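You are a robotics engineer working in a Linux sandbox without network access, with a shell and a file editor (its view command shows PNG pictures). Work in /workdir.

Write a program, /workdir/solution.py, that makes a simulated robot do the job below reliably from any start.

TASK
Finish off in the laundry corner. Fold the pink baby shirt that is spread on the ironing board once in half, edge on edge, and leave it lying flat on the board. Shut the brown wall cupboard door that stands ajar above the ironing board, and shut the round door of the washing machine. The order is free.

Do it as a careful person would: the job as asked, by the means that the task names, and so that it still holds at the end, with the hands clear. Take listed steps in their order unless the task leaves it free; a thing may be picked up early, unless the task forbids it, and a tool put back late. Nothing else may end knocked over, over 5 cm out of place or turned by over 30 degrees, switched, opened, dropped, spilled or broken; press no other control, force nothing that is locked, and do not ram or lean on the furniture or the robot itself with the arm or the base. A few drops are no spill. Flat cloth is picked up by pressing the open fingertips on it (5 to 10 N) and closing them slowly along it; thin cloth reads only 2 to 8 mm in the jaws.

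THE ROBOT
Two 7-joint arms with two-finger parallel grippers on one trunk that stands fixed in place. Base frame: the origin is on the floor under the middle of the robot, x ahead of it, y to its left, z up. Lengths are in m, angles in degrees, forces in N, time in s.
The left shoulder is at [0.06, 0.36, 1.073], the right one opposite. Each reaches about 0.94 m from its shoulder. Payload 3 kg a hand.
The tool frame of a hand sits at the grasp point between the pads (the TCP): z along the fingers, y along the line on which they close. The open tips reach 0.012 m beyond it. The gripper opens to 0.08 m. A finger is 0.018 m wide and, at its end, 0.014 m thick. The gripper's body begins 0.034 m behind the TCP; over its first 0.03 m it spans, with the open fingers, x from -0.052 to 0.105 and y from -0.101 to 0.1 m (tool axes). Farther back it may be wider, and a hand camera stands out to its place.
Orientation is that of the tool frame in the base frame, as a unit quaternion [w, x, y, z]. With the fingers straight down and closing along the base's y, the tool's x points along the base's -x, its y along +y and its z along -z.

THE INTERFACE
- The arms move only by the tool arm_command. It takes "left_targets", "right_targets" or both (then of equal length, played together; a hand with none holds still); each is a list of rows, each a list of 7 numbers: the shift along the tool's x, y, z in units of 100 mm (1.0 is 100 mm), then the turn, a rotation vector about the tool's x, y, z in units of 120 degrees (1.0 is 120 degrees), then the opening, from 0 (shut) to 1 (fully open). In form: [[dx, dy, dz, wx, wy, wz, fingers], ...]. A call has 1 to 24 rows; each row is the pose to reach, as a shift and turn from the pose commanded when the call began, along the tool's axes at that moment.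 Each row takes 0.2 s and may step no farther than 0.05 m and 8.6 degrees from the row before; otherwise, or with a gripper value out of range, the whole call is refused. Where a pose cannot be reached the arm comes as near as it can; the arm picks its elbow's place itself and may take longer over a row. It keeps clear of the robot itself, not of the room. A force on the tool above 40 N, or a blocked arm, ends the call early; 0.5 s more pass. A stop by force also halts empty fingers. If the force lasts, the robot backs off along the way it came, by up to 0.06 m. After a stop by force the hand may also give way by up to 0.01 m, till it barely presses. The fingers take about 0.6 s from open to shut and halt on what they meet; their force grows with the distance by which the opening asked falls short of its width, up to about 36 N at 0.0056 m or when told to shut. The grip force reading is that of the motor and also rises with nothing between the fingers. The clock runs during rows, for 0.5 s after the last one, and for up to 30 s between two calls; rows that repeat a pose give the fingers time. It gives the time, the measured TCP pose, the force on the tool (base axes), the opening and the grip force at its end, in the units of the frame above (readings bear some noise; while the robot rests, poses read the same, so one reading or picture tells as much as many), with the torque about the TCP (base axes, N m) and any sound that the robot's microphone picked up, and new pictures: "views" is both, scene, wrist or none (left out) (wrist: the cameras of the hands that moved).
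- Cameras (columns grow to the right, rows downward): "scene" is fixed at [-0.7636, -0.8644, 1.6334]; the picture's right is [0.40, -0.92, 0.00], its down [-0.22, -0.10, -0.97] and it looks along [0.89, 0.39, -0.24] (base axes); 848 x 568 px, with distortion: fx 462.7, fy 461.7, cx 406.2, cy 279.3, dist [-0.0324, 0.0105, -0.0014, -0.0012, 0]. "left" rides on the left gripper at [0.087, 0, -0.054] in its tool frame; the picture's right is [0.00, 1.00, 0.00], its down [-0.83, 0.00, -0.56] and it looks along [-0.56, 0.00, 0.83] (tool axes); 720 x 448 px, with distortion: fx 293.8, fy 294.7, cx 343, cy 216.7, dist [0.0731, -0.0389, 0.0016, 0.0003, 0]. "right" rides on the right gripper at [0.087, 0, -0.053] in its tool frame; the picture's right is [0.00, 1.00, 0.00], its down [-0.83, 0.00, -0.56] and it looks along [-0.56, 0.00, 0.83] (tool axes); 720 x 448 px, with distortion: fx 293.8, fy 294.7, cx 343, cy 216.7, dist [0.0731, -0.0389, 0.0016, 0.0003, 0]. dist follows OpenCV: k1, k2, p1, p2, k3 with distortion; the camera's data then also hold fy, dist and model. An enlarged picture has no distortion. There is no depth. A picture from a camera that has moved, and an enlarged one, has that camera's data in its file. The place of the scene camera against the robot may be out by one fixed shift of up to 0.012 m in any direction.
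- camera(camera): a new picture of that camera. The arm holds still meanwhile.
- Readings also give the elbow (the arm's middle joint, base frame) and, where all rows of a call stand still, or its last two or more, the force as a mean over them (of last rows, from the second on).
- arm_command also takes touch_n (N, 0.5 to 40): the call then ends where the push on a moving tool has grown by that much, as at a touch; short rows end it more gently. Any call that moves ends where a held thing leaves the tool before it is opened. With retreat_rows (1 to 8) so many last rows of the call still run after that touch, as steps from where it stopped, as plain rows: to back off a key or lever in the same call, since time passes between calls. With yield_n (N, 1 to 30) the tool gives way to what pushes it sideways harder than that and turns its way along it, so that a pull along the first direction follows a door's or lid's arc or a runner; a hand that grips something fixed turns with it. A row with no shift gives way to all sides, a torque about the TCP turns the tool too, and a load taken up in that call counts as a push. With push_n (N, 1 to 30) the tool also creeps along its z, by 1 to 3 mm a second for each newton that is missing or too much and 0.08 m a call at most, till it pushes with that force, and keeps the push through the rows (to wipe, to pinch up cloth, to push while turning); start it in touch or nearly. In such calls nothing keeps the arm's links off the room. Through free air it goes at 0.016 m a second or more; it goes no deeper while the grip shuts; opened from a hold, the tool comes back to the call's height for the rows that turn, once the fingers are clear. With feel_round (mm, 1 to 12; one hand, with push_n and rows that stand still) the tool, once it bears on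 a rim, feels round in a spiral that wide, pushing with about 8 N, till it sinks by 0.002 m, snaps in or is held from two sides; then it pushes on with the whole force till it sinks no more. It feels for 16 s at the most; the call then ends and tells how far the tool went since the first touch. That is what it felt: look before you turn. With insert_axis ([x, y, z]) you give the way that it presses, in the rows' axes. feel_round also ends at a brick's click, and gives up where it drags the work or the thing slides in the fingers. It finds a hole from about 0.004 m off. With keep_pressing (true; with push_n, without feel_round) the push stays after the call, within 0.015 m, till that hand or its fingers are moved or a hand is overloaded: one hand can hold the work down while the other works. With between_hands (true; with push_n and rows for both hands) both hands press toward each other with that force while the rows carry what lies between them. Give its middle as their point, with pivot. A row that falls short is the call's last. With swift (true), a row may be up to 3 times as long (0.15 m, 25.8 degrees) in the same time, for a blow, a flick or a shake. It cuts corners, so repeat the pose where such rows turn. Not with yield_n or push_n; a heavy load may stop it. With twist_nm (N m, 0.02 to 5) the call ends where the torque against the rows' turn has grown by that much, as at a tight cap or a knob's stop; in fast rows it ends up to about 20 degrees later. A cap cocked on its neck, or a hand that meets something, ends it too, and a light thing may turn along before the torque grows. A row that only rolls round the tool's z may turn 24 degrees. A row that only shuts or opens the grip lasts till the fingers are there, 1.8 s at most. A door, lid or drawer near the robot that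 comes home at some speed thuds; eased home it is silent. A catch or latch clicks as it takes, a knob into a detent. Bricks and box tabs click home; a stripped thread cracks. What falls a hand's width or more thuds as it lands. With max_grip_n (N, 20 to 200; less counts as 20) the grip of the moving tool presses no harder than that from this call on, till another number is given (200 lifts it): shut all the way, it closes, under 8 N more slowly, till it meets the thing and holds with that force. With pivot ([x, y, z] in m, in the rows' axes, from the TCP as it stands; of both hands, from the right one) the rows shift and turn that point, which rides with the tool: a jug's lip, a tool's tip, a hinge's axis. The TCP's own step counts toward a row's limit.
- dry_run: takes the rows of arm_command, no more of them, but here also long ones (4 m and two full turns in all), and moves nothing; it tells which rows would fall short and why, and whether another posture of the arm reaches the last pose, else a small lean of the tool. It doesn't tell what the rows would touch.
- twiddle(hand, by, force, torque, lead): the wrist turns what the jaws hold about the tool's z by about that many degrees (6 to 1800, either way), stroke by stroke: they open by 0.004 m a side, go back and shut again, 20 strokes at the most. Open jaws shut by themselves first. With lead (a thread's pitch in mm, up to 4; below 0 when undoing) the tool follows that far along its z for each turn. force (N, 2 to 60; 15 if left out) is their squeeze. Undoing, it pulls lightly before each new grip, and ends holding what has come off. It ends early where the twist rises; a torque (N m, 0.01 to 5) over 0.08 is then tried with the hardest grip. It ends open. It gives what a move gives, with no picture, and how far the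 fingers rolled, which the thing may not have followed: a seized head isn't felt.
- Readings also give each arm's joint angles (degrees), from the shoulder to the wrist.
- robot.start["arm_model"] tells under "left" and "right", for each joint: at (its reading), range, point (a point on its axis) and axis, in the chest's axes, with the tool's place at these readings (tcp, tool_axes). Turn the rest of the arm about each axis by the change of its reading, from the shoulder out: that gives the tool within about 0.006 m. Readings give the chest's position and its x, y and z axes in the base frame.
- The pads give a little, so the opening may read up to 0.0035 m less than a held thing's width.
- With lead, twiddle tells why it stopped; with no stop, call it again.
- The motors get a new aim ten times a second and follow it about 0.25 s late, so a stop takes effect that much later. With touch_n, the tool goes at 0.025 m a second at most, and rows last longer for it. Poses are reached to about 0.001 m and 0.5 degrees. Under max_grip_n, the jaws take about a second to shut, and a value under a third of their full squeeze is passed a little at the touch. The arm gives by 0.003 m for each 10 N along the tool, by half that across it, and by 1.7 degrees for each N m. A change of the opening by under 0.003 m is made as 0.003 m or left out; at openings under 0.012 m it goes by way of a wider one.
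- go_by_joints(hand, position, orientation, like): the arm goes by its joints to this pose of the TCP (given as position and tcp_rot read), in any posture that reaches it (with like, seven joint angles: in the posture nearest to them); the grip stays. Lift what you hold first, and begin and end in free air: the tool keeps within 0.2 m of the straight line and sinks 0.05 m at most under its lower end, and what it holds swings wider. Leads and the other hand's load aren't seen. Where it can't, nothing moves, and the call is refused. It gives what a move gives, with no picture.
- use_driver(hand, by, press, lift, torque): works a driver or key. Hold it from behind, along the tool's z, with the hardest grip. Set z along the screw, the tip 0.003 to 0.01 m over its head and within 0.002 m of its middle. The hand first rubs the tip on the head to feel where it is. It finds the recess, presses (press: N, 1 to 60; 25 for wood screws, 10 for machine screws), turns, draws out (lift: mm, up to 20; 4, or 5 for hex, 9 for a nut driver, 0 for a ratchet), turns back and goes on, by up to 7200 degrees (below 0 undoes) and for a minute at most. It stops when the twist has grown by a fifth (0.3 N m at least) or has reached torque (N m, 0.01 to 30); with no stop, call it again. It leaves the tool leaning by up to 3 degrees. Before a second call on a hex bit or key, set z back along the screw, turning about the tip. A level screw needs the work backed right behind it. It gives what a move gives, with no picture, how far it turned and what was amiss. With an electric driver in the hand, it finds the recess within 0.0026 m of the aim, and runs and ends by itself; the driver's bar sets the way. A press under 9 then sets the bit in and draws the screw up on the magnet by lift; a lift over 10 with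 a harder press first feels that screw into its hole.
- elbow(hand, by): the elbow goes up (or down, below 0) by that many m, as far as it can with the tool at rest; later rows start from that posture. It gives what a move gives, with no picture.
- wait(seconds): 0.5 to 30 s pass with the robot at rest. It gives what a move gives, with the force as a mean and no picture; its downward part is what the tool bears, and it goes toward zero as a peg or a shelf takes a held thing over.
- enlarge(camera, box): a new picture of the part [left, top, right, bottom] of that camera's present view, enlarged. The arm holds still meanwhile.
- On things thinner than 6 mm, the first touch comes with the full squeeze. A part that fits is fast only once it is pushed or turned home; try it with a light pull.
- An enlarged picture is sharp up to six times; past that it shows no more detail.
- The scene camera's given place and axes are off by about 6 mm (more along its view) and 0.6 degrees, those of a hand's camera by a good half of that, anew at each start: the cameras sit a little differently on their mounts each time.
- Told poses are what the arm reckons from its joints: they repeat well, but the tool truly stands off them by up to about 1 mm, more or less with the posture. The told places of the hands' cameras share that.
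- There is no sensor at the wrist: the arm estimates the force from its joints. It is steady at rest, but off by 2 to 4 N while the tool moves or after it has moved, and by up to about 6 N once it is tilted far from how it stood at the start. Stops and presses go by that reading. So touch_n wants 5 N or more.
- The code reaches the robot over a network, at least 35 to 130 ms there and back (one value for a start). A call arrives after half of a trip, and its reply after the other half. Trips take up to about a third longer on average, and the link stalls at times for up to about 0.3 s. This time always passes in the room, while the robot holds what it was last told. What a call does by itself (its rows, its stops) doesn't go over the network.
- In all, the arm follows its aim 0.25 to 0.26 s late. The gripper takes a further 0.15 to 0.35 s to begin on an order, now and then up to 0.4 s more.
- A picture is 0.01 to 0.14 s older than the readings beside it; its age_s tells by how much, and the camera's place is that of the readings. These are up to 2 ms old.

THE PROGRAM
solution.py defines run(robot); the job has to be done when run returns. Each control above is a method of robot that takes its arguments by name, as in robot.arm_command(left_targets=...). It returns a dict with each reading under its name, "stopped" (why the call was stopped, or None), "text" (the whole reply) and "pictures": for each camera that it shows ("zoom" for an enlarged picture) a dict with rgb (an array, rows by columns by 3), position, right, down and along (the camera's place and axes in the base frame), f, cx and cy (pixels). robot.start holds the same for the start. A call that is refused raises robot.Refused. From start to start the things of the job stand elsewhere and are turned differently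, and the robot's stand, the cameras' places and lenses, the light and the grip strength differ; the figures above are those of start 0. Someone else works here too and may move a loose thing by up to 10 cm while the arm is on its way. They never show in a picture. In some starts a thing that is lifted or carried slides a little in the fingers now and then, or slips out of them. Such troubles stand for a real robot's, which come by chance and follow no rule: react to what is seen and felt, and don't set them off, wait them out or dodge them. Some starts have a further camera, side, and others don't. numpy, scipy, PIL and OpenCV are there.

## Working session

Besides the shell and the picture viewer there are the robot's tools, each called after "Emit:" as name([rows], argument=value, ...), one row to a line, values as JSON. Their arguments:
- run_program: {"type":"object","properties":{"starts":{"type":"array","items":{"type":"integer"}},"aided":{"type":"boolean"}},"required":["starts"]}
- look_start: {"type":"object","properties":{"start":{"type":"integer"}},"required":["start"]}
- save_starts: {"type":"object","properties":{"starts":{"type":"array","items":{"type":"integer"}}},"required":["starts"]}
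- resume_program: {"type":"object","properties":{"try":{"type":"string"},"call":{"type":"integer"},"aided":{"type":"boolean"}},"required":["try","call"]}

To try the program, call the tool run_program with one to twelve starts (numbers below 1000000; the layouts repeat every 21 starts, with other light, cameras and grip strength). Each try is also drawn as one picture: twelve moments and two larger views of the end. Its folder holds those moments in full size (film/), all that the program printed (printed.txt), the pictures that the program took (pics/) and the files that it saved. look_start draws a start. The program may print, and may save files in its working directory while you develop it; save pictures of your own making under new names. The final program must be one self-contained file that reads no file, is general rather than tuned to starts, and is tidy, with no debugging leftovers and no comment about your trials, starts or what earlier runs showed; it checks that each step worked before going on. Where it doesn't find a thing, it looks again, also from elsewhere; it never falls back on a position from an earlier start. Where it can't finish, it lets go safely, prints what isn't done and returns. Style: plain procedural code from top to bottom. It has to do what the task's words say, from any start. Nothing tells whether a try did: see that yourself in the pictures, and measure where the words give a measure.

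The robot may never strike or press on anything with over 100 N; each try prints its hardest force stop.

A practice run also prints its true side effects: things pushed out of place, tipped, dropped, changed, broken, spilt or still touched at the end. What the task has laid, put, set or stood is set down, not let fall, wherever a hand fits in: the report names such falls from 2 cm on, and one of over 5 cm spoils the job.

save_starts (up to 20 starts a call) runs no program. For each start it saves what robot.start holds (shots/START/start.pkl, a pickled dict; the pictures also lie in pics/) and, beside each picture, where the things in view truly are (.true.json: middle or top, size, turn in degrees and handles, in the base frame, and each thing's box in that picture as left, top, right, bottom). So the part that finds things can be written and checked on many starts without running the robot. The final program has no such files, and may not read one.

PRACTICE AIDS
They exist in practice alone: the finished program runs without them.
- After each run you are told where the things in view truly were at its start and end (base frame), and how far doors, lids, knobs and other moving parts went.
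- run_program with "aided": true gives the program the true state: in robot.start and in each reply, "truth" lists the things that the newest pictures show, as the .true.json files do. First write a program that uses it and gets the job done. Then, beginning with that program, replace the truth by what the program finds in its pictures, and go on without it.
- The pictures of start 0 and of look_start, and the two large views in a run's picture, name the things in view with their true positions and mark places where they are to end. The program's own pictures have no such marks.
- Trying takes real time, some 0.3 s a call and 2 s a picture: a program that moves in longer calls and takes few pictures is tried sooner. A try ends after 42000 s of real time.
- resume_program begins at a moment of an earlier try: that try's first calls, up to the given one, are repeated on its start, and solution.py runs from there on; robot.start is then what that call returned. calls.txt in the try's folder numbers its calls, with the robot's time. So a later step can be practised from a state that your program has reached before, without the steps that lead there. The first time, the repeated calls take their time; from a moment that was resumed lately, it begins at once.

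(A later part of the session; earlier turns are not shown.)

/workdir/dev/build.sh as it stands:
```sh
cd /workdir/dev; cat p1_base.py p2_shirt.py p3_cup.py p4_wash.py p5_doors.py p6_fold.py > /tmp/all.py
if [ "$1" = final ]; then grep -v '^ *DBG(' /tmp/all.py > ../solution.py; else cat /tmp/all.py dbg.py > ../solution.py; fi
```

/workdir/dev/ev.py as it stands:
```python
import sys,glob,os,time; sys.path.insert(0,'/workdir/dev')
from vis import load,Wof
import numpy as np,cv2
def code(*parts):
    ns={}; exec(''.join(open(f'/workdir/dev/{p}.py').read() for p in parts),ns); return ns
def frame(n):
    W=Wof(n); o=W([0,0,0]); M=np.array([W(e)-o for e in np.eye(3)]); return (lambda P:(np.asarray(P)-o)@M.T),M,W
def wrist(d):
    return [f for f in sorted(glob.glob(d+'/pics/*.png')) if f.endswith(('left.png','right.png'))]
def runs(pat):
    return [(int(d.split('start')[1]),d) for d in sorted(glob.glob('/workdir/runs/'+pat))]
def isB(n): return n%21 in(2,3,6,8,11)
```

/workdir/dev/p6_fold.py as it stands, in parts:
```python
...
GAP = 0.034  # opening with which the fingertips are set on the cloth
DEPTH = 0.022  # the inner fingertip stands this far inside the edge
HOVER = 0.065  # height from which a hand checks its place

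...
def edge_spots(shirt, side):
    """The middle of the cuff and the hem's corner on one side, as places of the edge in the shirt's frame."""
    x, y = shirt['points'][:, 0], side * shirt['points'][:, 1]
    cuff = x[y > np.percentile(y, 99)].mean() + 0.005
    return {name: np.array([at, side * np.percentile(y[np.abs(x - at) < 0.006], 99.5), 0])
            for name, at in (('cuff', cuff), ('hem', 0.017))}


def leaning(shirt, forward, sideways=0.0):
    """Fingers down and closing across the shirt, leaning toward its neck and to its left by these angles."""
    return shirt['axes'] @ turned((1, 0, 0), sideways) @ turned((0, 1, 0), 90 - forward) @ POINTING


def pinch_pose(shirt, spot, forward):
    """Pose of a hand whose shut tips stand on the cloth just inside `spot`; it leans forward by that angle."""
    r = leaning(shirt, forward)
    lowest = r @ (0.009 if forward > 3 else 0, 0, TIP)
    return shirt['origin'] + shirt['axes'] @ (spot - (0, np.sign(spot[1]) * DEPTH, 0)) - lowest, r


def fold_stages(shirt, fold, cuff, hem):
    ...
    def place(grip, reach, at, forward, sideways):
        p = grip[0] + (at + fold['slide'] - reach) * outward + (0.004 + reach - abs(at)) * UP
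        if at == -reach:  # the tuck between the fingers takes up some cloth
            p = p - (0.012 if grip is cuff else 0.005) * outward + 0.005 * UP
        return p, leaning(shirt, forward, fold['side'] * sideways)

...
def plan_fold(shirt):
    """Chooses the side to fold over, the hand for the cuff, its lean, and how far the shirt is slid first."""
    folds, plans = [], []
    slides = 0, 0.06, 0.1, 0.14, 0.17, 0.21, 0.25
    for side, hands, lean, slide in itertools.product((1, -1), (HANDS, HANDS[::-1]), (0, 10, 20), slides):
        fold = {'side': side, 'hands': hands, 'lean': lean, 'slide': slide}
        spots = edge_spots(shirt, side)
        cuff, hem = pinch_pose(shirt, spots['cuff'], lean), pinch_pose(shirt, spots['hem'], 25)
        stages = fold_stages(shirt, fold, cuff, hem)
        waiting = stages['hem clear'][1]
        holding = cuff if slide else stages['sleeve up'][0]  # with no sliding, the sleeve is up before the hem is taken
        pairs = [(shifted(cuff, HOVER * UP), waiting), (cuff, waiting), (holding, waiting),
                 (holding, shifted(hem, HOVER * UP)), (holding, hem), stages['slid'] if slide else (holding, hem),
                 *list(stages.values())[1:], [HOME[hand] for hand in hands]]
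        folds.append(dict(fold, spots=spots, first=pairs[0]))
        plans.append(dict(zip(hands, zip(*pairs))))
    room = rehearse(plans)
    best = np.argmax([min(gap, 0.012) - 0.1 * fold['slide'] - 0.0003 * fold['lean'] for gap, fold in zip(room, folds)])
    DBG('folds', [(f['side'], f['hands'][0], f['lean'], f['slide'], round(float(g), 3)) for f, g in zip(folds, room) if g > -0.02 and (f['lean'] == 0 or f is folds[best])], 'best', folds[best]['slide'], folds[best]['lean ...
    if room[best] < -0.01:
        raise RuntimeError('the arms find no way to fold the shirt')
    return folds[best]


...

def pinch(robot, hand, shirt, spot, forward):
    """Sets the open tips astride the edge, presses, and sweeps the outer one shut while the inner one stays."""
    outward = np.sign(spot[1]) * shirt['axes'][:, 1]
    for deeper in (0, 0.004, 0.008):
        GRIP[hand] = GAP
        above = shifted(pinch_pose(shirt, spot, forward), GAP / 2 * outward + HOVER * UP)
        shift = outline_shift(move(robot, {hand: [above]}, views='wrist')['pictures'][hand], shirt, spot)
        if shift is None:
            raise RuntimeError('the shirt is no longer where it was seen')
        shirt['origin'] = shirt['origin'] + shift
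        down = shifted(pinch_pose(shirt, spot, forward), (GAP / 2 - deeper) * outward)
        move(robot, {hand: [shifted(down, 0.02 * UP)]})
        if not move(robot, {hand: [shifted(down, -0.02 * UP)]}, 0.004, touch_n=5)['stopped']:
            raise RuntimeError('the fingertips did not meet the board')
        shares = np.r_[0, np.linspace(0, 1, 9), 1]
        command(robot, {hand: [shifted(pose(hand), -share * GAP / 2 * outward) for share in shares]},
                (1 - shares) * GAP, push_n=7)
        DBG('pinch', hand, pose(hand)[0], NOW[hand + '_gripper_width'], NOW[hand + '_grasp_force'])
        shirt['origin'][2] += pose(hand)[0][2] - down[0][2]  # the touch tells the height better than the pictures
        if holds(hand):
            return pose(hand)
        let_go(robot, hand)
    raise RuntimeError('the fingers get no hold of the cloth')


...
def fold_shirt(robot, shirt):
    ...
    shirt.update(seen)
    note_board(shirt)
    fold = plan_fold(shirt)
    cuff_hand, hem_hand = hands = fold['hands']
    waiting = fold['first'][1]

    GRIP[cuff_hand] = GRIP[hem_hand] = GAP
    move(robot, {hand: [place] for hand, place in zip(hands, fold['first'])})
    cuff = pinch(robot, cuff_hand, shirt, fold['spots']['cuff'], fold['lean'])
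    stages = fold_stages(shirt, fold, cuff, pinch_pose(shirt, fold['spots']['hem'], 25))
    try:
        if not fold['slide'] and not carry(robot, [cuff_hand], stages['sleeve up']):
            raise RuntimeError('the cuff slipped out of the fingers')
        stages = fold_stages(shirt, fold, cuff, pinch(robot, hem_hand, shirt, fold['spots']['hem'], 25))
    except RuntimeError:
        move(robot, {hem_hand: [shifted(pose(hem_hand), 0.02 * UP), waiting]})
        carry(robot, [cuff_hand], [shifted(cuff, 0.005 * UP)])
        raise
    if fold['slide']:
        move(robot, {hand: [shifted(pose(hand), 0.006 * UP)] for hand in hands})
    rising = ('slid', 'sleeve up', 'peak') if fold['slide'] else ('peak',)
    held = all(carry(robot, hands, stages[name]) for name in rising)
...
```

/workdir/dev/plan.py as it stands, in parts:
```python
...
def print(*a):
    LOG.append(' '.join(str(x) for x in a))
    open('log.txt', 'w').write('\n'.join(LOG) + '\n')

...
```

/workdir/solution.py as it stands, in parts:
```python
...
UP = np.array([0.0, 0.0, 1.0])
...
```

View /workdir/view/a.png

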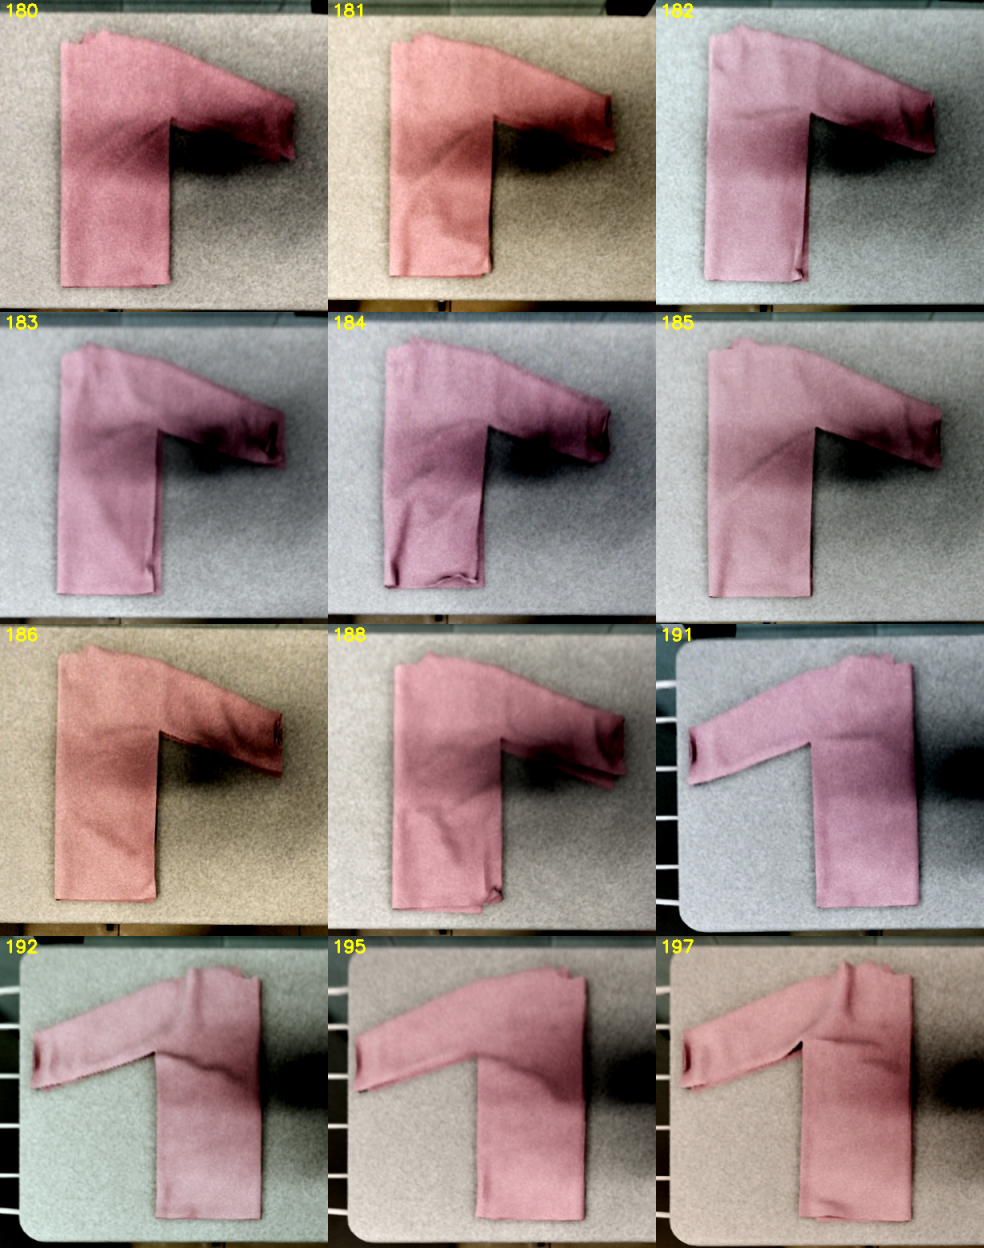

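```bash
cd /workdir; python3 - <<'EOF'
import re,numpy as np
# true hem corners (top, bottom) from the reports
T={('015',168):((0.294,-0.44),(0.299,-0.425)),('015',169):((0.307,-0.431),(0.3,-0.437)),('015',172):((0.294,-0.444),(0.301,-0.427)),('015',173):((0.293,-0.447),(0.302,-0.428)),('015',175):((0.31,-0.429),(0.298,-0.439)),
('018',160):((0.308,-0.431),(0.299,-0.435)),('018',162):((0.297,-0.441),(0.299,-0.423)),('018',167):((0.288,-0.448),(0.299,-0.427)),('018',173):((0.294,-0.441),(0.299,-0.427)),
('015',150):((0.522,0.331),(0.519,0.327)),('015',158):((0.515,0.323),(0.518,0.326)),('015',170):((0.52,0.333),(0.519,0.327)),('015',171):((0.517,0.333),(0.519,0.327)),('015',174):((0.521,0.323),(0.52,0.328)),('015',176):((0.521,0.338),(0.52,0.327)),('015',179):((0.524,0.345),(0.519,0.328)),
('018',158):((0.526,0.324),(0.519,0.326)),('018',176):((0.521,0.339),(0.519,0.328)),('018',174):((0.517,0.324),(0.52,0.328)),('018',179):((0.524,0.346),(0.519,0.329)),('018',149):((0.519,0.334),(0.52,0.329)),('018',153):((0.52,0.329),(0.52,0.33))}
rows=[]
for (b,n),(t,u) in T.items():
    L=open(f'runs/{b}_start{n}/log.txt').read().splitlines(); A=t[1]<0
    p=[l for l in L if '] pinch' in l][-1]; v=[float(x) for x in re.findall(r'-?\d+\.?\d*(?:e-?\d+)?',p.split('pinch')[1])]
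    sh=[l for l in L if '] shirt' in l][-1]; o=[float(x) for x in re.findall(r'-?\d+\.?\d*',sh.split('shirt')[1])][:3]
    out=np.array([.7071,.7071]) if A else np.array([0,-1.]); fw=np.array([.7071,-.7071]) if A else np.array([1.,0])
    corner=np.array([.389,-.347]) if A else np.array([.52,.07])
    car=[l for l in L if 'carried' in l][-2].split('carried')[1]
    rows.append(('A' if A else 'B',round(-100*(np.array(t)-u)@out,1),b,n,'depth %.1f'%(100*(corner-v[:2])@out),'fw %.1f'%(100*(v[:2]-corner)@fw),'z',v[2],'w',v[3],'f',v[4],car))
for r in sorted(rows): print(*r)
EOF
```

```text
A -1.6 015 175 depth 2.1 fw 1.9 z 0.896 w 0.0021 f 15.0  [0.003, 0.0021]
A -0.9 015 169 depth 2.0 fw 2.7 z 0.896 w 0.0017 f 33.7  [0.0027, 0.0017]
A -0.9 018 160 depth 2.1 fw 2.4 z 0.896 w 0.0022 f 12.8  [0.0031, 0.0022]
A 1.3 018 173 depth 2.3 fw 1.8 z 0.896 w 0.0023 f 8.7  [0.003, 0.0023]
A 1.4 015 168 depth 2.3 fw 2.2 z 0.895 w 0.0022 f 37.4  [0.0026, 0.0022]
A 1.4 018 162 depth 2.4 fw 1.8 z 0.896 w 0.0027 f 16.3  [0.0031, 0.0027]
A 1.7 015 172 depth 2.4 fw 1.8 z 0.895 w 0.0025 f 21.2  [0.0027, 0.0025]
A 2.0 015 173 depth 2.3 fw 1.8 z 0.896 w 0.0028 f 13.6  [0.003, 0.0028]
A 2.3 018 167 depth 2.3 fw 1.3 z 0.896 w 0.0028 f 36.1  [0.0025, 0.0025]
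B -0.5 015 174 depth 2.0 fw 1.9 z 0.896 w 0.0027 f 11.1  [0.0027, 0.0025]
B -0.4 018 174 depth 2.0 fw 1.9 z 0.895 w 0.0019 f 28.0  [0.0032, 0.0021]
B -0.3 015 158 depth 2.1 fw 2.0 z 0.896 w 0.0022 f 19.0  [0.0027, 0.0022]
B -0.2 018 158 depth 1.9 fw 2.0 z 0.895 w 0.0025 f 15.9  [0.0027, 0.0025]
B -0.1 018 153 depth 2.0 fw 1.9 z 0.895 w 0.0024 f 22.9  [0.0026, 0.0024]
B 0.4 015 150 depth 1.9 fw 2.4 z 0.896 w 0.002 f 11.6  [0.0027, 0.002]
B 0.5 018 149 depth 2.2 fw 2.0 z 0.896 w 0.0023 f 7.9  [0.0034, 0.0023]
B 0.6 015 170 depth 2.1 fw 1.9 z 0.895 w 0.002 f 30.4  [0.0027, 0.002]
B 0.6 015 171 depth 2.2 fw 2.1 z 0.896 w 0.0025 f 14.6  [0.0034, 0.0022]
B 1.1 015 176 depth 2.3 fw 1.8 z 0.896 w 0.0019 f 43.4  [0.0034, 0.0019]
B 1.1 018 176 depth 2.6 fw 2.1 z 0.895 w 0.0024 f 30.6  [0.0022, 0.0024]
B 1.7 015 179 depth 2.2 fw 2.3 z 0.896 w 0.0027 f 8.5  [0.0034, 0.0027]
B 1.7 018 179 depth 2.5 fw 2.4 z 0.895 w 0.0027 f 9.1  [0.0036, 0.0027]
```

```bash
cd /workdir/dev; cp p6_fold.py p6_fold_019.py; cp ../solution.py solution_019.py; python3 - <<'EOF'
s=open('p6_fold.py').read()
def rep(a,b):
    global s
    assert a in s,a
    s=s.replace(a,b)
rep("DEPTH = 0.022  # the inner fingertip stands this far inside the edge\n",
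    "DEPTH = {'cuff': 0.022, 'hem': 0.026}  # the inner fingertip stands this far inside the edge\n")
rep('''def pinch_pose(shirt, spot, forward):
    """Pose of a hand whose shut tips stand on the cloth just inside `spot`; it leans forward by that angle."""
    r = leaning(shirt, forward)
''','''def pinch_pose(shirt, fold, part):
    """Pose of a hand whose shut tips stand on the cloth just inside the edge of the cuff or the hem."""
    spot, forward = fold['spots'][part], fold['lean'] if part == 'cuff' else 25
    r = leaning(shirt, forward)
''')
rep("(0, np.sign(spot[1]) * DEPTH, 0)","(0, fold['side'] * DEPTH[part], 0)")
rep("""        if at == -reach:  # the tuck between the fingers takes up some cloth
            p = p - (0.012 if grip is cuff else 0.005) * outward + 0.005 * UP
""","""        if at == -reach:  # the cuff's tuck takes up some cloth; the hem's corner unrolls beyond the fingers
            p = p + (-0.012 if grip is cuff else 0.009) * outward + 0.005 * UP
""")
rep("""        fold = {'side': side, 'hands': hands, 'lean': lean, 'slide': slide}
        spots = edge_spots(shirt, side)
        cuff, hem = pinch_pose(shirt, spots['cuff'], lean), pinch_pose(shirt, spots['hem'], 25)
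""","""        fold = {'side': side, 'hands': hands, 'lean': lean, 'slide': slide, 'spots': edge_spots(shirt, side)}
        cuff, hem = pinch_pose(shirt, fold, 'cuff'), pinch_pose(shirt, fold, 'hem')
""")
rep("dict(fold, spots=spots, first=pairs[0])","dict(fold, first=pairs[0])")
rep("def pinch(robot, hand, shirt, spot, forward):","def pinch(robot, hand, shirt, fold, part):")
rep("    outward = np.sign(spot[1]) * shirt['axes'][:, 1]\n","    spot, outward = fold['spots'][part], fold['side'] * shirt['axes'][:, 1]\n")
rep("pinch_pose(shirt, spot, forward)","pinch_pose(shirt, fold, part)")
rep("pinch(robot, cuff_hand, shirt, fold['spots']['cuff'], fold['lean'])","pinch(robot, cuff_hand, shirt, fold, 'cuff')")
rep("pinch_pose(shirt, fold['spots']['hem'], 25)","pinch_pose(shirt, fold, 'hem')")
rep("pinch(robot, hem_hand, shirt, fold['spots']['hem'], 25)","pinch(robot, hem_hand, shirt, fold, 'hem')")
open('p6_fold.py','w').write(s)
EOF
sh build.sh; cd /tmp/w; for a in 2 0; do (python3 /workdir/dev/t3.py $a | grep -v '^joints' | cut -c1-220) & done; wait; cd /workdir; sh dev/build.sh final; python3 -m py_compile solution.py; awk 'length>120' solution.py; grep -c DBG solution.py; md5sum solution.py
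```

```text
== 0 sim 154.1 cpu 12.0 arm gap 0.016 [['right', '0.034'], ['left', '0.0585']]
    [102] folds [(1, 'right', 0, 0.06, -0.013), (1, 'right', 0, 0.1, 0.016), (1, 'right', 0, 0.14, 0.032), (1, 'right', 0, 0.17, 0.032), (1, 'right', 0, 0.21, -0.004)] best 0.1 0 0.01558
== 2 sim 175.8 cpu 15.6 arm gap 0.076 [['left', '0.034'], ['left', '0.0311']]
    [125] folds [(-1, 'left', 0, 0, 0.043)] best 0 0 0.04312
0
b8fb98604a1872421a240882179ff956  solution.py
```

```bash
cd /workdir/dev; sed -i 's/min(gap, 0.012) - 0.1/min(gap, 0.028) - 0.1/' p6_fold.py; sh build.sh; cd /tmp/w; for a in "2 2,-0.1,0" "0 0,-0.1,0"; do (python3 /workdir/dev/t3.py $a | grep -v '^joints' | sed 's/folds.*best/best/' | cut -c1-160) & done; wait; cd /workdir; sh dev/build.sh final; python3 -m py_compile solution.py; cp solution.py dev/solution_020.py; md5sum solution.py
```

```text
== 0 sim 154.3 cpu 12.0 arm gap 0.033 [['right', '0.034'], ['left', '0.0585']]
    [102] best 0.14 0 0.03216
== 0,-0.1,0 sim 156.7 cpu 12.1 arm gap 0.018 [['right', '0.034'], ['left', '0.0585']]
    [104] best 0.21 0 0.01388
== 2 sim 175.8 cpu 14.9 arm gap 0.076 [['left', '0.034'], ['left', '0.0311']]
    [125] best 0 0 0.04312
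== 2,-0.1,0 sim 177.8 cpu 15.1 arm gap 0.028 [['left', '0.034'], ['left', '0.0311']]
    [126] best 0 20 0.0213
de44c06a494bc28591c5c6aa9e1ae857  solution.py
```

Emit:
run_program(starts=[189,190,193,194,196,198,199,201,200,212,213,216])

```text
start 189: the program ran to its end; ended at 175 s after 67 calls; force stops 0; side effects: none; picture: runs/020_start189/film.png
truly, at the start (base frame, m): mending cupboard left door middle [0.397, -0.411, 1.774], turned to 25.0 degrees (shut 0.0, open 100.0); washing machine door middle [0.745, 0.337, 0.442], turned to 30.0 degrees (shut 0.0, open 130.0); pink baby shirt middle [0.418, -0.56, 0.88], its own corners [[0.389, -0.347, 0.882], [0.205, -0.53, 0.881], [0.26, -0.801, 0.882], [0.66, -0.402, 0.882]], 100% lying open; ironing board top top [0.362, -0.599, 0.879], turned -135.0 degrees; green clothes peg middle [0.522, -0.55, 1.525], turned -134.0 degrees; yellow clothes peg middle [0.556, -0.514, 1.525], turned -134.0 degrees; green clothes peg middle [0.54, -0.534, 1.525], turned -139.0 degrees; yellow clothes peg middle [0.572, -0.5, 1.525], turned -137.0 degrees; blue clothes peg middle [0.591, -0.485, 1.525], turned -133.0 degrees; blue clothes peg middle [0.604, -0.464, 1.525], turned -137.0 degrees; red clothes peg middle [0.624, -0.451, 1.525], turned -132.0 degrees; tape roll middle [0.415, -0.654, 1.527], turned -132.0 degrees; red clothes peg middle [0.641, -0.431, 1.525], turned -135.0 degrees; green clothes peg middle [0.586, -0.586, 1.525], turned -133.0 degrees; green clothes peg middle [0.569, -0.603, 1.525], turned -135.0 degrees; yellow clothes peg middle [0.609, -0.567, 1.525], turned -131.0 degrees
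truly, at the end (base frame, m): mending cupboard left door middle [0.446, -0.48, 1.774], turned to 0.0 degrees (shut 0.0, open 100.0); washing machine door middle [0.811, 0.232, 0.442], turned to 0.0 degrees (shut 0.0, open 130.0); pink baby shirt middle [0.434, -0.541, 0.882], its own corners [[0.297, -0.432, 0.89], [0.301, -0.433, 0.88], [0.356, -0.705, 0.882], [0.345, -0.706, 0.894]], 56% lying open; ironing board top top [0.362, -0.599, 0.879], turned -135.0 degrees; washing machine program dial middle [0.811, 0.243, 0.776], turned to 0.0 degrees (shut 0.0, open 315.0)
truly, parts that move: mending cupboard left door turns from 0 (shut) to 100 (open) degrees: 25 at the start, 0 to 25 on the way, 0 at the end; washing machine door turns from 0 (shut) to 130 (open) degrees: 30 at the start, 0 to 30 on the way, 0 at the end; washing machine program dial turns from 0 (shut) to 315 (open) degrees: 0 at the start, 0 to 0 on the way, 0 at the end; washing machine power button slides from 0 (shut) to 2 (open) mm: -0 at the start, -0 to -0 on the way, -0 at the end; washing machine drum turns from 0 (shut) to 120 (open) degrees: 0 at the start, 0 to 0 on the way, 0 at the end; washing machine soap drawer slides from 0 (shut) to 200 (open) mm: 0 at the start, 0 to 0 on the way, 0 at the end

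start 190: the program ran to its end; ended at 170 s after 66 calls; force stops 0; side effects: none; picture: runs/020_start190/film.png
truly, at the start (base frame, m): mending cupboard left door middle [0.397, -0.411, 1.774], turned to 25.0 degrees (shut 0.0, open 100.0); washing machine door middle [0.745, 0.337, 0.442], turned to 30.0 degrees (shut 0.0, open 130.0); pink baby shirt middle [0.418, -0.56, 0.88], its own corners [[0.389, -0.347, 0.882], [0.205, -0.53, 0.881], [0.26, -0.801, 0.882], [0.66, -0.402, 0.882]], 100% lying open; ironing board top top [0.362, -0.599, 0.879], turned -135.0 degrees
truly, at the end (base frame, m): mending cupboard left door middle [0.446, -0.48, 1.774], turned to 0.0 degrees (shut 0.0, open 100.0); washing machine door middle [0.811, 0.232, 0.442], turned to 0.0 degrees (shut 0.0, open 130.0); pink baby shirt middle [0.436, -0.538, 0.882], its own corners [[0.303, -0.427, 0.89], [0.3, -0.432, 0.882], [0.355, -0.705, 0.883], [0.351, -0.701, 0.892]], 54% lying open; ironing board top top [0.362, -0.599, 0.879], turned -135.0 degrees; washing machine program dial middle [0.811, 0.243, 0.776], turned to 0.0 degrees (shut 0.0, open 315.0)
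truly, parts that move: mending cupboard left door turns from 0 (shut) to 100 (open) degrees: 25 at the start, 0 to 25 on the way, 0 at the end; washing machine door turns from 0 (shut) to 130 (open) degrees: 30 at the start, 0 to 30 on the way, 0 at the end; washing machine program dial turns from 0 (shut) to 315 (open) degrees: 0 at the start, 0 to 0 on the way, 0 at the end; mending cupboard right door turns from 0 (shut) to 100 (open) degrees: 0 at the start, 0 to 0 on the way, 0 at the end; washing machine power button slides from 0 (shut) to 2 (open) mm: -0 at the start, -0 to -0 on the way, -0 at the end; washing machine drum turns from 0 (shut) to 120 (open) degrees: 0 at the start, 0 to 0 on the way, 0 at the end; washing machine soap drawer slides from 0 (shut) to 200 (open) mm: 0 at the start, 0 to 0 on the way, 0 at the end

start 193: the program ran to its end; ended at 176 s after 68 calls; force stops 0; side effects: none; picture: runs/020_start193/film.png
truly, at the start (base frame, m): mending cupboard left door middle [0.397, -0.411, 1.774], turned to 25.0 degrees (shut 0.0, open 100.0); washing machine door middle [0.745, 0.337, 0.442], turned to 30.0 degrees (shut 0.0, open 130.0); pink baby shirt middle [0.418, -0.56, 0.88], its own corners [[0.389, -0.347, 0.882], [0.205, -0.53, 0.881], [0.26, -0.801, 0.882], [0.66, -0.402, 0.882]], 100% lying open; ironing board top top [0.362, -0.599, 0.879], turned -135.0 degrees; blue clothes peg middle [0.591, -0.485, 1.525], turned -133.0 degrees; blue clothes peg middle [0.604, -0.464, 1.525], turned -137.0 degrees; red clothes peg middle [0.641, -0.431, 1.525], turned -135.0 degrees
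truly, at the end (base frame, m): mending cupboard left door middle [0.446, -0.48, 1.774], turned to 0.0 degrees (shut 0.0, open 100.0); washing machine door middle [0.811, 0.232, 0.442], turned to 0.0 degrees (shut 0.0, open 130.0); pink baby shirt middle [0.433, -0.537, 0.882], its own corners [[0.301, -0.429, 0.892], [0.299, -0.427, 0.882], [0.348, -0.701, 0.883], [0.35, -0.702, 0.893]], 54% lying open; ironing board top top [0.362, -0.599, 0.879], turned -135.0 degrees; washing machine program dial middle [0.811, 0.243, 0.776], turned to 0.0 degrees (shut 0.0, open 315.0)
truly, parts that move: mending cupboard left door turns from 0 (shut) to 100 (open) degrees: 25 at the start, 0 to 25 on the way, 0 at the end; washing machine door turns from 0 (shut) to 130 (open) degrees: 30 at the start, -0 to 30 on the way, 0 at the end; washing machine program dial turns from 0 (shut) to 315 (open) degrees: 0 at the start, 0 to 0 on the way, 0 at the end; mending cupboard right door turns from 0 (shut) to 100 (open) degrees: 0 at the start, 0 to 0 on the way, 0 at the end; washing machine power button slides from 0 (shut) to 2 (open) mm: -0 at the start, -0 to -0 on the way, -0 at the end; washing machine drum turns from 0 (shut) to 120 (open) degrees: 0 at the start, 0 to 0 on the way, 0 at the end; washing machine soap drawer slides from 0 (shut) to 200 (open) mm: 0 at the start, 0 to 0 on the way, 0 at the end

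start 194: the program ran to its end; ended at 177 s after 68 calls; force stops 0; side effects: none; picture: runs/020_start194/film.png
truly, at the start (base frame, m): mending cupboard left door middle [0.397, -0.411, 1.774], turned to 25.0 degrees (shut 0.0, open 100.0); washing machine door middle [0.745, 0.337, 0.442], turned to 30.0 degrees (shut 0.0, open 130.0); pink baby shirt middle [0.418, -0.56, 0.88], its own corners [[0.389, -0.347, 0.882], [0.205, -0.53, 0.881], [0.26, -0.801, 0.882], [0.66, -0.402, 0.882]], 100% lying open; ironing board top top [0.362, -0.599, 0.879], turned -135.0 degrees; green clothes peg middle [0.522, -0.55, 1.525], turned -134.0 degrees; yellow clothes peg middle [0.556, -0.514, 1.525], turned -134.0 degrees; green clothes peg middle [0.54, -0.534, 1.525], turned -139.0 degrees; yellow clothes peg middle [0.572, -0.5, 1.525], turned -137.0 degrees; blue clothes peg middle [0.591, -0.485, 1.525], turned -133.0 degrees; blue clothes peg middle [0.604, -0.464, 1.525], turned -137.0 degrees; red clothes peg middle [0.624, -0.451, 1.525], turned -132.0 degrees; red clothes peg middle [0.641, -0.431, 1.525], turned -135.0 degrees; green clothes peg middle [0.586, -0.586, 1.525], turned -133.0 degrees; green clothes peg middle [0.569, -0.603, 1.525], turned -135.0 degrees; yellow clothes peg middle [0.609, -0.567, 1.525], turned -131.0 degrees; yellow clothes peg middle [0.625, -0.548, 1.525], turned -133.0 degrees
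truly, at the end (base frame, m): mending cupboard left door middle [0.446, -0.48, 1.774], turned to 0.0 degrees (shut 0.0, open 100.0); washing machine door middle [0.811, 0.232, 0.442], turned to -0.0 degrees (shut 0.0, open 130.0); pink baby shirt middle [0.441, -0.538, 0.882], its own corners [[0.306, -0.43, 0.89], [0.302, -0.437, 0.882], [0.362, -0.707, 0.882], [0.356, -0.7, 0.89]], 54% lying open; ironing board top top [0.362, -0.599, 0.879], turned -135.0 degrees; washing machine program dial middle [0.811, 0.243, 0.776], turned to 0.0 degrees (shut 0.0, open 315.0)
truly, parts that move: mending cupboard left door turns from 0 (shut) to 100 (open) degrees: 25 at the start, 0 to 25 on the way, 0 at the end; washing machine door turns from 0 (shut) to 130 (open) degrees: 30 at the start, 0 to 30 on the way, -0 at the end; washing machine program dial turns from 0 (shut) to 315 (open) degrees: 0 at the start, 0 to 0 on the way, 0 at the end; washing machine power button slides from 0 (shut) to 2 (open) mm: -0 at the start, -0 to -0 on the way, -0 at the end; washing machine soap drawer slides from 0 (shut) to 200 (open) mm: 0 at the start, 0 to 0 on the way, 0 at the end; washing machine drum turns from 0 (shut) to 120 (open) degrees: 0 at the start, 0 to 0 on the way, 0 at the end

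start 196: the program ran to its end; ended at 179 s after 67 calls; force stops 0; side effects: none; picture: runs/020_start196/film.png
truly, at the start (base frame, m): mending cupboard left door middle [0.397, -0.411, 1.774], turned to 25.0 degrees (shut 0.0, open 100.0); washing machine door middle [0.745, 0.337, 0.442], turned to 30.0 degrees (shut 0.0, open 130.0); pink baby shirt middle [0.418, -0.56, 0.88], its own corners [[0.389, -0.347, 0.882], [0.205, -0.53, 0.881], [0.26, -0.801, 0.882], [0.66, -0.402, 0.882]], 100% lying open; ironing board top top [0.362, -0.599, 0.879], turned -135.0 degrees; green clothes peg middle [0.522, -0.55, 1.525], turned -134.0 degrees; yellow clothes peg middle [0.556, -0.514, 1.525], turned -134.0 degrees; green clothes peg middle [0.54, -0.534, 1.525], turned -139.0 degrees; yellow clothes peg middle [0.572, -0.5, 1.525], turned -137.0 degrees; blue clothes peg middle [0.591, -0.485, 1.525], turned -133.0 degrees; blue clothes peg middle [0.604, -0.464, 1.525], turned -137.0 degrees; red clothes peg middle [0.624, -0.451, 1.525], turned -132.0 degrees; tape roll middle [0.415, -0.654, 1.527], turned -132.0 degrees; red clothes peg middle [0.641, -0.431, 1.525], turned -135.0 degrees; green clothes peg middle [0.586, -0.586, 1.525], turned -133.0 degrees; green clothes peg middle [0.569, -0.603, 1.525], turned -135.0 degrees; yellow clothes peg middle [0.609, -0.567, 1.525], turned -131.0 degrees
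truly, at the end (base frame, m): mending cupboard left door middle [0.446, -0.48, 1.774], turned to 0.0 degrees (shut 0.0, open 100.0); washing machine door middle [0.811, 0.232, 0.442], turned to 0.0 degrees (shut 0.0, open 130.0); pink baby shirt middle [0.436, -0.536, 0.882], its own corners [[0.307, -0.42, 0.891], [0.3, -0.43, 0.88], [0.351, -0.706, 0.882], [0.352, -0.696, 0.891]], 55% lying open; ironing board top top [0.362, -0.599, 0.879], turned -135.0 degrees; washing machine program dial middle [0.811, 0.243, 0.776], turned to 0.0 degrees (shut 0.0, open 315.0)
truly, parts that move: mending cupboard left door turns from 0 (shut) to 100 (open) degrees: 25 at the start, 0 to 25 on the way, 0 at the end; washing machine door turns from 0 (shut) to 130 (open) degrees: 30 at the start, 0 to 30 on the way, 0 at the end; washing machine program dial turns from 0 (shut) to 315 (open) degrees: 0 at the start, 0 to 0 on the way, 0 at the end; washing machine power button slides from 0 (shut) to 2 (open) mm: -0 at the start, -0 to -0 on the way, -0 at the end; washing machine drum turns from 0 (shut) to 120 (open) degrees: 0 at the start, 0 to 0 on the way, 0 at the end; washing machine soap drawer slides from 0 (shut) to 200 (open) mm: 0 at the start, 0 to 0 on the way, 0 at the end

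start 198: the program ran to its end; ended at 176 s after 67 calls; force stops 1, the hardest at 40 N; side effects: none; picture: runs/020_start198/film.png
truly, at the start (base frame, m): mending cupboard left door middle [0.397, -0.411, 1.774], turned to 25.0 degrees (shut 0.0, open 100.0); washing machine door middle [0.745, 0.337, 0.442], turned to 30.0 degrees (shut 0.0, open 130.0); pink baby shirt middle [0.418, -0.56, 0.88], its own corners [[0.389, -0.347, 0.882], [0.205, -0.53, 0.881], [0.26, -0.801, 0.882], [0.66, -0.402, 0.882]], 100% lying open; ironing board top top [0.362, -0.599, 0.879], turned -135.0 degrees; green clothes peg middle [0.522, -0.55, 1.525], turned -134.0 degrees; yellow clothes peg middle [0.556, -0.514, 1.525], turned -134.0 degrees; green clothes peg middle [0.54, -0.534, 1.525], turned -139.0 degrees; yellow clothes peg middle [0.572, -0.5, 1.525], turned -137.0 degrees; blue clothes peg middle [0.591, -0.485, 1.525], turned -133.0 degrees; blue clothes peg middle [0.604, -0.464, 1.525], turned -137.0 degrees; green clothes peg middle [0.586, -0.586, 1.525], turned -133.0 degrees; green clothes peg middle [0.569, -0.603, 1.525], turned -135.0 degrees; yellow clothes peg middle [0.609, -0.567, 1.525], turned -131.0 degrees; yellow clothes peg middle [0.625, -0.548, 1.525], turned -133.0 degrees; blue clothes peg middle [0.64, -0.537, 1.525], turned -133.0 degrees; blue clothes peg middle [0.662, -0.517, 1.525], turned -135.0 degrees
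truly, at the end (base frame, m): mending cupboard left door middle [0.446, -0.48, 1.774], turned to 0.0 degrees (shut 0.0, open 100.0); washing machine door middle [0.811, 0.232, 0.442], turned to 0.0 degrees (shut 0.0, open 130.0); pink baby shirt middle [0.436, -0.538, 0.883], its own corners [[0.306, -0.425, 0.892], [0.299, -0.434, 0.883], [0.353, -0.707, 0.883], [0.351, -0.702, 0.89]], 55% lying open; ironing board top top [0.362, -0.599, 0.879], turned -135.0 degrees; washing machine program dial middle [0.811, 0.243, 0.776], turned to 0.0 degrees (shut 0.0, open 315.0)
truly, parts that move: mending cupboard left door turns from 0 (shut) to 100 (open) degrees: 25 at the start, 0 to 25 on the way, 0 at the end; washing machine door turns from 0 (shut) to 130 (open) degrees: 30 at the start, -0 to 30 on the way, 0 at the end; washing machine program dial turns from 0 (shut) to 315 (open) degrees: 0 at the start, 0 to 0 on the way, 0 at the end; washing machine power button slides from 0 (shut) to 2 (open) mm: -0 at the start, -0 to -0 on the way, -0 at the end; washing machine drum turns from 0 (shut) to 120 (open) degrees: 0 at the start, 0 to 0 on the way, 0 at the end; washing machine soap drawer slides from 0 (shut) to 200 (open) mm: 0 at the start, 0 to 0 on the way, 0 at the end

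start 199: the program ran to its end; ended at 177 s after 70 calls; force stops 0; side effects: none; picture: runs/020_start199/film.png
truly, at the start (base frame, m): mending cupboard left door middle [0.397, -0.411, 1.774], turned to 25.0 degrees (shut 0.0, open 100.0); washing machine door middle [0.745, 0.337, 0.442], turned to 30.0 degrees (shut 0.0, open 130.0); pink baby shirt middle [0.418, -0.56, 0.88], its own corners [[0.389, -0.347, 0.882], [0.205, -0.53, 0.881], [0.26, -0.801, 0.882], [0.66, -0.402, 0.882]], 100% lying open; ironing board top top [0.362, -0.599, 0.879], turned -135.0 degrees; green clothes peg middle [0.522, -0.55, 1.525], turned -134.0 degrees; yellow clothes peg middle [0.556, -0.514, 1.525], turned -134.0 degrees; green clothes peg middle [0.54, -0.534, 1.525], turned -139.0 degrees; yellow clothes peg middle [0.572, -0.5, 1.525], turned -137.0 degrees; blue clothes peg middle [0.591, -0.485, 1.525], turned -133.0 degrees; blue clothes peg middle [0.604, -0.464, 1.525], turned -137.0 degrees; red clothes peg middle [0.624, -0.451, 1.525], turned -132.0 degrees; red clothes peg middle [0.641, -0.431, 1.525], turned -135.0 degrees; green clothes peg middle [0.586, -0.586, 1.525], turned -133.0 degrees; green clothes peg middle [0.569, -0.603, 1.525], turned -135.0 degrees; yellow clothes peg middle [0.609, -0.567, 1.525], turned -131.0 degrees; yellow clothes peg middle [0.625, -0.548, 1.525], turned -133.0 degrees
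truly, at the end (base frame, m): mending cupboard left door middle [0.446, -0.48, 1.774], turned to 0.0 degrees (shut 0.0, open 100.0); washing machine door middle [0.811, 0.232, 0.442], turned to 0.0 degrees (shut 0.0, open 130.0); pink baby shirt middle [0.436, -0.537, 0.882], its own corners [[0.302, -0.427, 0.891], [0.3, -0.431, 0.88], [0.356, -0.704, 0.882], [0.352, -0.704, 0.892]], 54% lying open; ironing board top top [0.362, -0.599, 0.879], turned -135.0 degrees; washing machine program dial middle [0.811, 0.243, 0.776], turned to 0.0 degrees (shut 0.0, open 315.0)
truly, parts that move: mending cupboard left door turns from 0 (shut) to 100 (open) degrees: 25 at the start, 0 to 25 on the way, 0 at the end; washing machine door turns from 0 (shut) to 130 (open) degrees: 30 at the start, -0 to 30 on the way, 0 at the end; washing machine program dial turns from 0 (shut) to 315 (open) degrees: 0 at the start, 0 to 0 on the way, 0 at the end; washing machine power button slides from 0 (shut) to 2 (open) mm: -0 at the start, -0 to -0 on the way, -0 at the end; washing machine soap drawer slides from 0 (shut) to 200 (open) mm: 0 at the start, 0 to 0 on the way, 0 at the end; washing machine drum turns from 0 (shut) to 120 (open) degrees: 0 at the start, 0 to 0 on the way, 0 at the end

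start 201: the program ran to its end; ended at 200 s after 77 calls; force stops 1, the hardest at 40 N; side effects: none; picture: runs/020_start201/film.png
truly, at the start (base frame, m): mending cupboard left door middle [0.397, -0.411, 1.774], turned to 25.0 degrees (shut 0.0, open 100.0); washing machine door middle [0.745, 0.337, 0.442], turned to 30.0 degrees (shut 0.0, open 130.0); pink baby shirt middle [0.418, -0.56, 0.88], its own corners [[0.389, -0.347, 0.882], [0.205, -0.53, 0.881], [0.26, -0.801, 0.882], [0.66, -0.402, 0.882]], 100% lying open; ironing board top top [0.362, -0.599, 0.879], turned -135.0 degrees; yellow clothes peg middle [0.556, -0.514, 1.525], turned -134.0 degrees; yellow clothes peg middle [0.572, -0.5, 1.525], turned -137.0 degrees; blue clothes peg middle [0.591, -0.485, 1.525], turned -133.0 degrees; blue clothes peg middle [0.604, -0.464, 1.525], turned -137.0 degrees; red clothes peg middle [0.624, -0.451, 1.525], turned -132.0 degrees; red clothes peg middle [0.641, -0.431, 1.525], turned -135.0 degrees
truly, at the end (base frame, m): mending cupboard left door middle [0.446, -0.48, 1.774], turned to 0.0 degrees (shut 0.0, open 100.0); washing machine door middle [0.811, 0.232, 0.442], turned to 0.0 degrees (shut 0.0, open 130.0); pink baby shirt middle [0.434, -0.537, 0.884], its own corners [[0.316, -0.426, 0.901], [0.305, -0.425, 0.888], [0.352, -0.702, 0.881], [0.351, -0.704, 0.891]], 54% lying open; ironing board top top [0.362, -0.599, 0.879], turned -135.0 degrees; washing machine program dial middle [0.811, 0.243, 0.776], turned to 0.0 degrees (shut 0.0, open 315.0)
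truly, parts that move: mending cupboard left door turns from 0 (shut) to 100 (open) degrees: 25 at the start, 0 to 25 on the way, 0 at the end; washing machine door turns from 0 (shut) to 130 (open) degrees: 30 at the start, -0 to 30 on the way, 0 at the end; washing machine program dial turns from 0 (shut) to 315 (open) degrees: 0 at the start, 0 to 0 on the way, 0 at the end; mending cupboard right door turns from 0 (shut) to 100 (open) degrees: 0 at the start, 0 to 0 on the way, 0 at the end; washing machine power button slides from 0 (shut) to 2 (open) mm: -0 at the start, -0 to -0 on the way, -0 at the end; washing machine drum turns from 0 (shut) to 120 (open) degrees: 0 at the start, 0 to 0 on the way, 0 at the end; washing machine soap drawer slides from 0 (shut) to 200 (open) mm: 0 at the start, 0 to 0 on the way, 0 at the end

start 200: the program ran to its end; ended at 218 s after 78 calls; force stops 1, the hardest at 40 N; side effects: none; picture: runs/020_start200/film.png
truly, at the start (base frame, m): mending cupboard left door middle [0.571, 0.29, 1.774], turned to 25.0 degrees (shut 0.0, open 100.0); washing machine door middle [0.289, 1.065, 0.442], turned to 30.0 degrees (shut 0.0, open 130.0); pink baby shirt middle [0.692, 0.2, 0.88], its own corners [[0.52, 0.33, 0.882], [0.52, 0.07, 0.881], [0.751, -0.083, 0.882], [0.751, 0.483, 0.882]], 100% lying open; ironing board top top [0.68, 0.132, 0.879], turned -90.0 degrees
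truly, at the end (base frame, m): mending cupboard left door middle [0.655, 0.275, 1.774], turned to 0.0 degrees (shut 0.0, open 100.0); washing machine door middle [0.409, 1.038, 0.442], turned to 0.0 degrees (shut 0.0, open 130.0); pink baby shirt middle [0.689, 0.304, 0.882], its own corners [[0.52, 0.329, 0.88], [0.515, 0.318, 0.892], [0.748, 0.481, 0.889], [0.753, 0.479, 0.881]], 56% lying open; ironing board top top [0.68, 0.132, 0.879], turned -90.0 degrees
truly, parts that move: mending cupboard left door turns from 0 (shut) to 100 (open) degrees: 25 at the start, 0 to 25 on the way, 0 at the end; washing machine door turns from 0 (shut) to 130 (open) degrees: 30 at the start, -0 to 30 on the way, 0 at the end; mending cupboard right door turns from 0 (shut) to 100 (open) degrees: 0 at the start, 0 to 0 on the way, 0 at the end; washing machine power button slides from 0 (shut) to 2 (open) mm: -0 at the start, -0 to -0 on the way, -0 at the end; washing machine program dial turns from 0 (shut) to 315 (open) degrees: 0 at the start, 0 to 0 on the way, 0 at the end; washing machine soap drawer slides from 0 (shut) to 200 (open) mm: 0 at the start, 0 to 0 on the way, 0 at the end; washing machine drum turns from 0 (shut) to 120 (open) degrees: 0 at the start, 0 to 0 on the way, 0 at the end

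start 212: the program ran to its end; ended at 209 s after 69 calls; force stops 0; side effects: none; picture: runs/020_start212/film.png
truly, at the start (base frame, m): mending cupboard left door middle [0.571, 0.29, 1.774], turned to 25.0 degrees (shut 0.0, open 100.0); washing machine door middle [0.289, 1.065, 0.442], turned to 30.0 degrees (shut 0.0, open 130.0); pink baby shirt middle [0.692, 0.2, 0.88], its own corners [[0.52, 0.33, 0.882], [0.52, 0.07, 0.881], [0.751, -0.083, 0.882], [0.751, 0.483, 0.882]], 100% lying open; ironing board top top [0.68, 0.132, 0.879], turned -90.0 degrees
truly, at the end (base frame, m): mending cupboard left door middle [0.655, 0.275, 1.774], turned to 0.0 degrees (shut 0.0, open 100.0); washing machine door middle [0.409, 1.038, 0.442], turned to 0.0 degrees (shut 0.0, open 130.0); pink baby shirt middle [0.689, 0.309, 0.882], its own corners [[0.52, 0.328, 0.88], [0.513, 0.322, 0.896], [0.749, 0.491, 0.886], [0.753, 0.48, 0.881]], 55% lying open; ironing board top top [0.68, 0.132, 0.879], turned -90.0 degrees
truly, parts that move: mending cupboard left door turns from 0 (shut) to 100 (open) degrees: 25 at the start, 0 to 25 on the way, 0 at the end; washing machine door turns from 0 (shut) to 130 (open) degrees: 30 at the start, 0 to 30 on the way, 0 at the end; mending cupboard right door turns from 0 (shut) to 100 (open) degrees: 0 at the start, 0 to 0 on the way, 0 at the end; washing machine program dial turns from 0 (shut) to 315 (open) degrees: 0 at the start, 0 to 0 on the way, 0 at the end; washing machine power button slides from 0 (shut) to 2 (open) mm: -0 at the start, -0 to -0 on the way, -0 at the end; washing machine drum turns from 0 (shut) to 120 (open) degrees: 0 at the start, 0 to 0 on the way, 0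 at the end; washing machine soap drawer slides from 0 (shut) to 200 (open) mm: 0 at the start, 0 to 0 on the way, 0 at the end

start 213: the program ran to its end; ended at 210 s after 70 calls; force stops 1, the hardest at 40 N; side effects: none; picture: runs/020_start213/film.png
truly, at the start (base frame, m): mending cupboard left door middle [0.571, 0.29, 1.774], turned to 25.0 degrees (shut 0.0, open 100.0); washing machine door middle [0.289, 1.065, 0.442], turned to 30.0 degrees (shut 0.0, open 130.0); pink baby shirt middle [0.692, 0.2, 0.88], its own corners [[0.52, 0.33, 0.882], [0.52, 0.07, 0.881], [0.751, -0.083, 0.882], [0.751, 0.483, 0.882]], 100% lying open; ironing board top top [0.68, 0.132, 0.879], turned -90.0 degrees
truly, at the end (base frame, m): mending cupboard left door middle [0.655, 0.275, 1.774], turned to 0.0 degrees (shut 0.0, open 100.0); washing machine door middle [0.409, 1.038, 0.442], turned to 0.0 degrees (shut 0.0, open 130.0); pink baby shirt middle [0.689, 0.307, 0.882], its own corners [[0.519, 0.327, 0.88], [0.515, 0.321, 0.894], [0.748, 0.487, 0.888], [0.752, 0.48, 0.881]], 55% lying open; ironing board top top [0.68, 0.132, 0.879], turned -90.0 degrees
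truly, parts that move: mending cupboard left door turns from 0 (shut) to 100 (open) degrees: 25 at the start, 0 to 25 on the way, 0 at the end; washing machine door turns from 0 (shut) to 130 (open) degrees: 30 at the start, -0 to 30 on the way, 0 at the end; mending cupboard right door turns from 0 (shut) to 100 (open) degrees: 0 at the start, 0 to 0 on the way, 0 at the end; washing machine program dial turns from 0 (shut) to 315 (open) degrees: 0 at the start, 0 to 0 on the way, 0 at the end; washing machine power button slides from 0 (shut) to 2 (open) mm: -0 at the start, -0 to -0 on the way, -0 at the end; washing machine drum turns from 0 (shut) to 120 (open) degrees: 0 at the start, 0 to 0 on the way, 0 at the end; washing machine soap drawer slides from 0 (shut) to 200 (open) mm: 0 at the start, 0 to 0 on the way, 0 at the end

start 216: the program ran to its end; ended at 214 s after 70 calls; force stops 1, the hardest at 40 N; side effects: none; picture: runs/020_start216/film.png
truly, at the start (base frame, m): mending cupboard left door middle [0.571, 0.29, 1.774], turned to 25.0 degrees (shut 0.0, open 100.0); washing machine door middle [0.289, 1.065, 0.442], turned to 30.0 degrees (shut 0.0, open 130.0); pink baby shirt middle [0.692, 0.2, 0.88], its own corners [[0.52, 0.33, 0.882], [0.52, 0.07, 0.881], [0.751, -0.083, 0.882], [0.751, 0.483, 0.882]], 100% lying open; ironing board top top [0.68, 0.132, 0.879], turned -90.0 degrees
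truly, at the end (base frame, m): mending cupboard left door middle [0.655, 0.275, 1.774], turned to 0.0 degrees (shut 0.0, open 100.0); washing machine door middle [0.409, 1.038, 0.442], turned to 0.0 degrees (shut 0.0, open 130.0); pink baby shirt middle [0.689, 0.302, 0.882], its own corners [[0.518, 0.326, 0.88], [0.515, 0.311, 0.891], [0.744, 0.475, 0.889], [0.751, 0.483, 0.882]], 56% lying open; ironing board top top [0.68, 0.132, 0.879], turned -90.0 degrees
truly, parts that move: mending cupboard left door turns from 0 (shut) to 100 (open) degrees: 25 at the start, 0 to 25 on the way, 0 at the end; washing machine door turns from 0 (shut) to 130 (open) degrees: 30 at the start, -0 to 30 on the way, 0 at the end; mending cupboard right door turns from 0 (shut) to 100 (open) degrees: 0 at the start, 0 to 0 on the way, 0 at the end; washing machine program dial turns from 0 (shut) to 315 (open) degrees: 0 at the start, 0 to 0 on the way, 0 at the end; washing machine power button slides from 0 (shut) to 2 (open) mm: -0 at the start, -0 to -0 on the way, -0 at the end; washing machine drum turns from 0 (shut) to 120 (open) degrees: 0 at the start, 0 to 0 on the way, 0 at the end; washing machine soap drawer slides from 0 (shut) to 200 (open) mm: 0 at the start, 0 to 0 on the way, 0 at the end
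```

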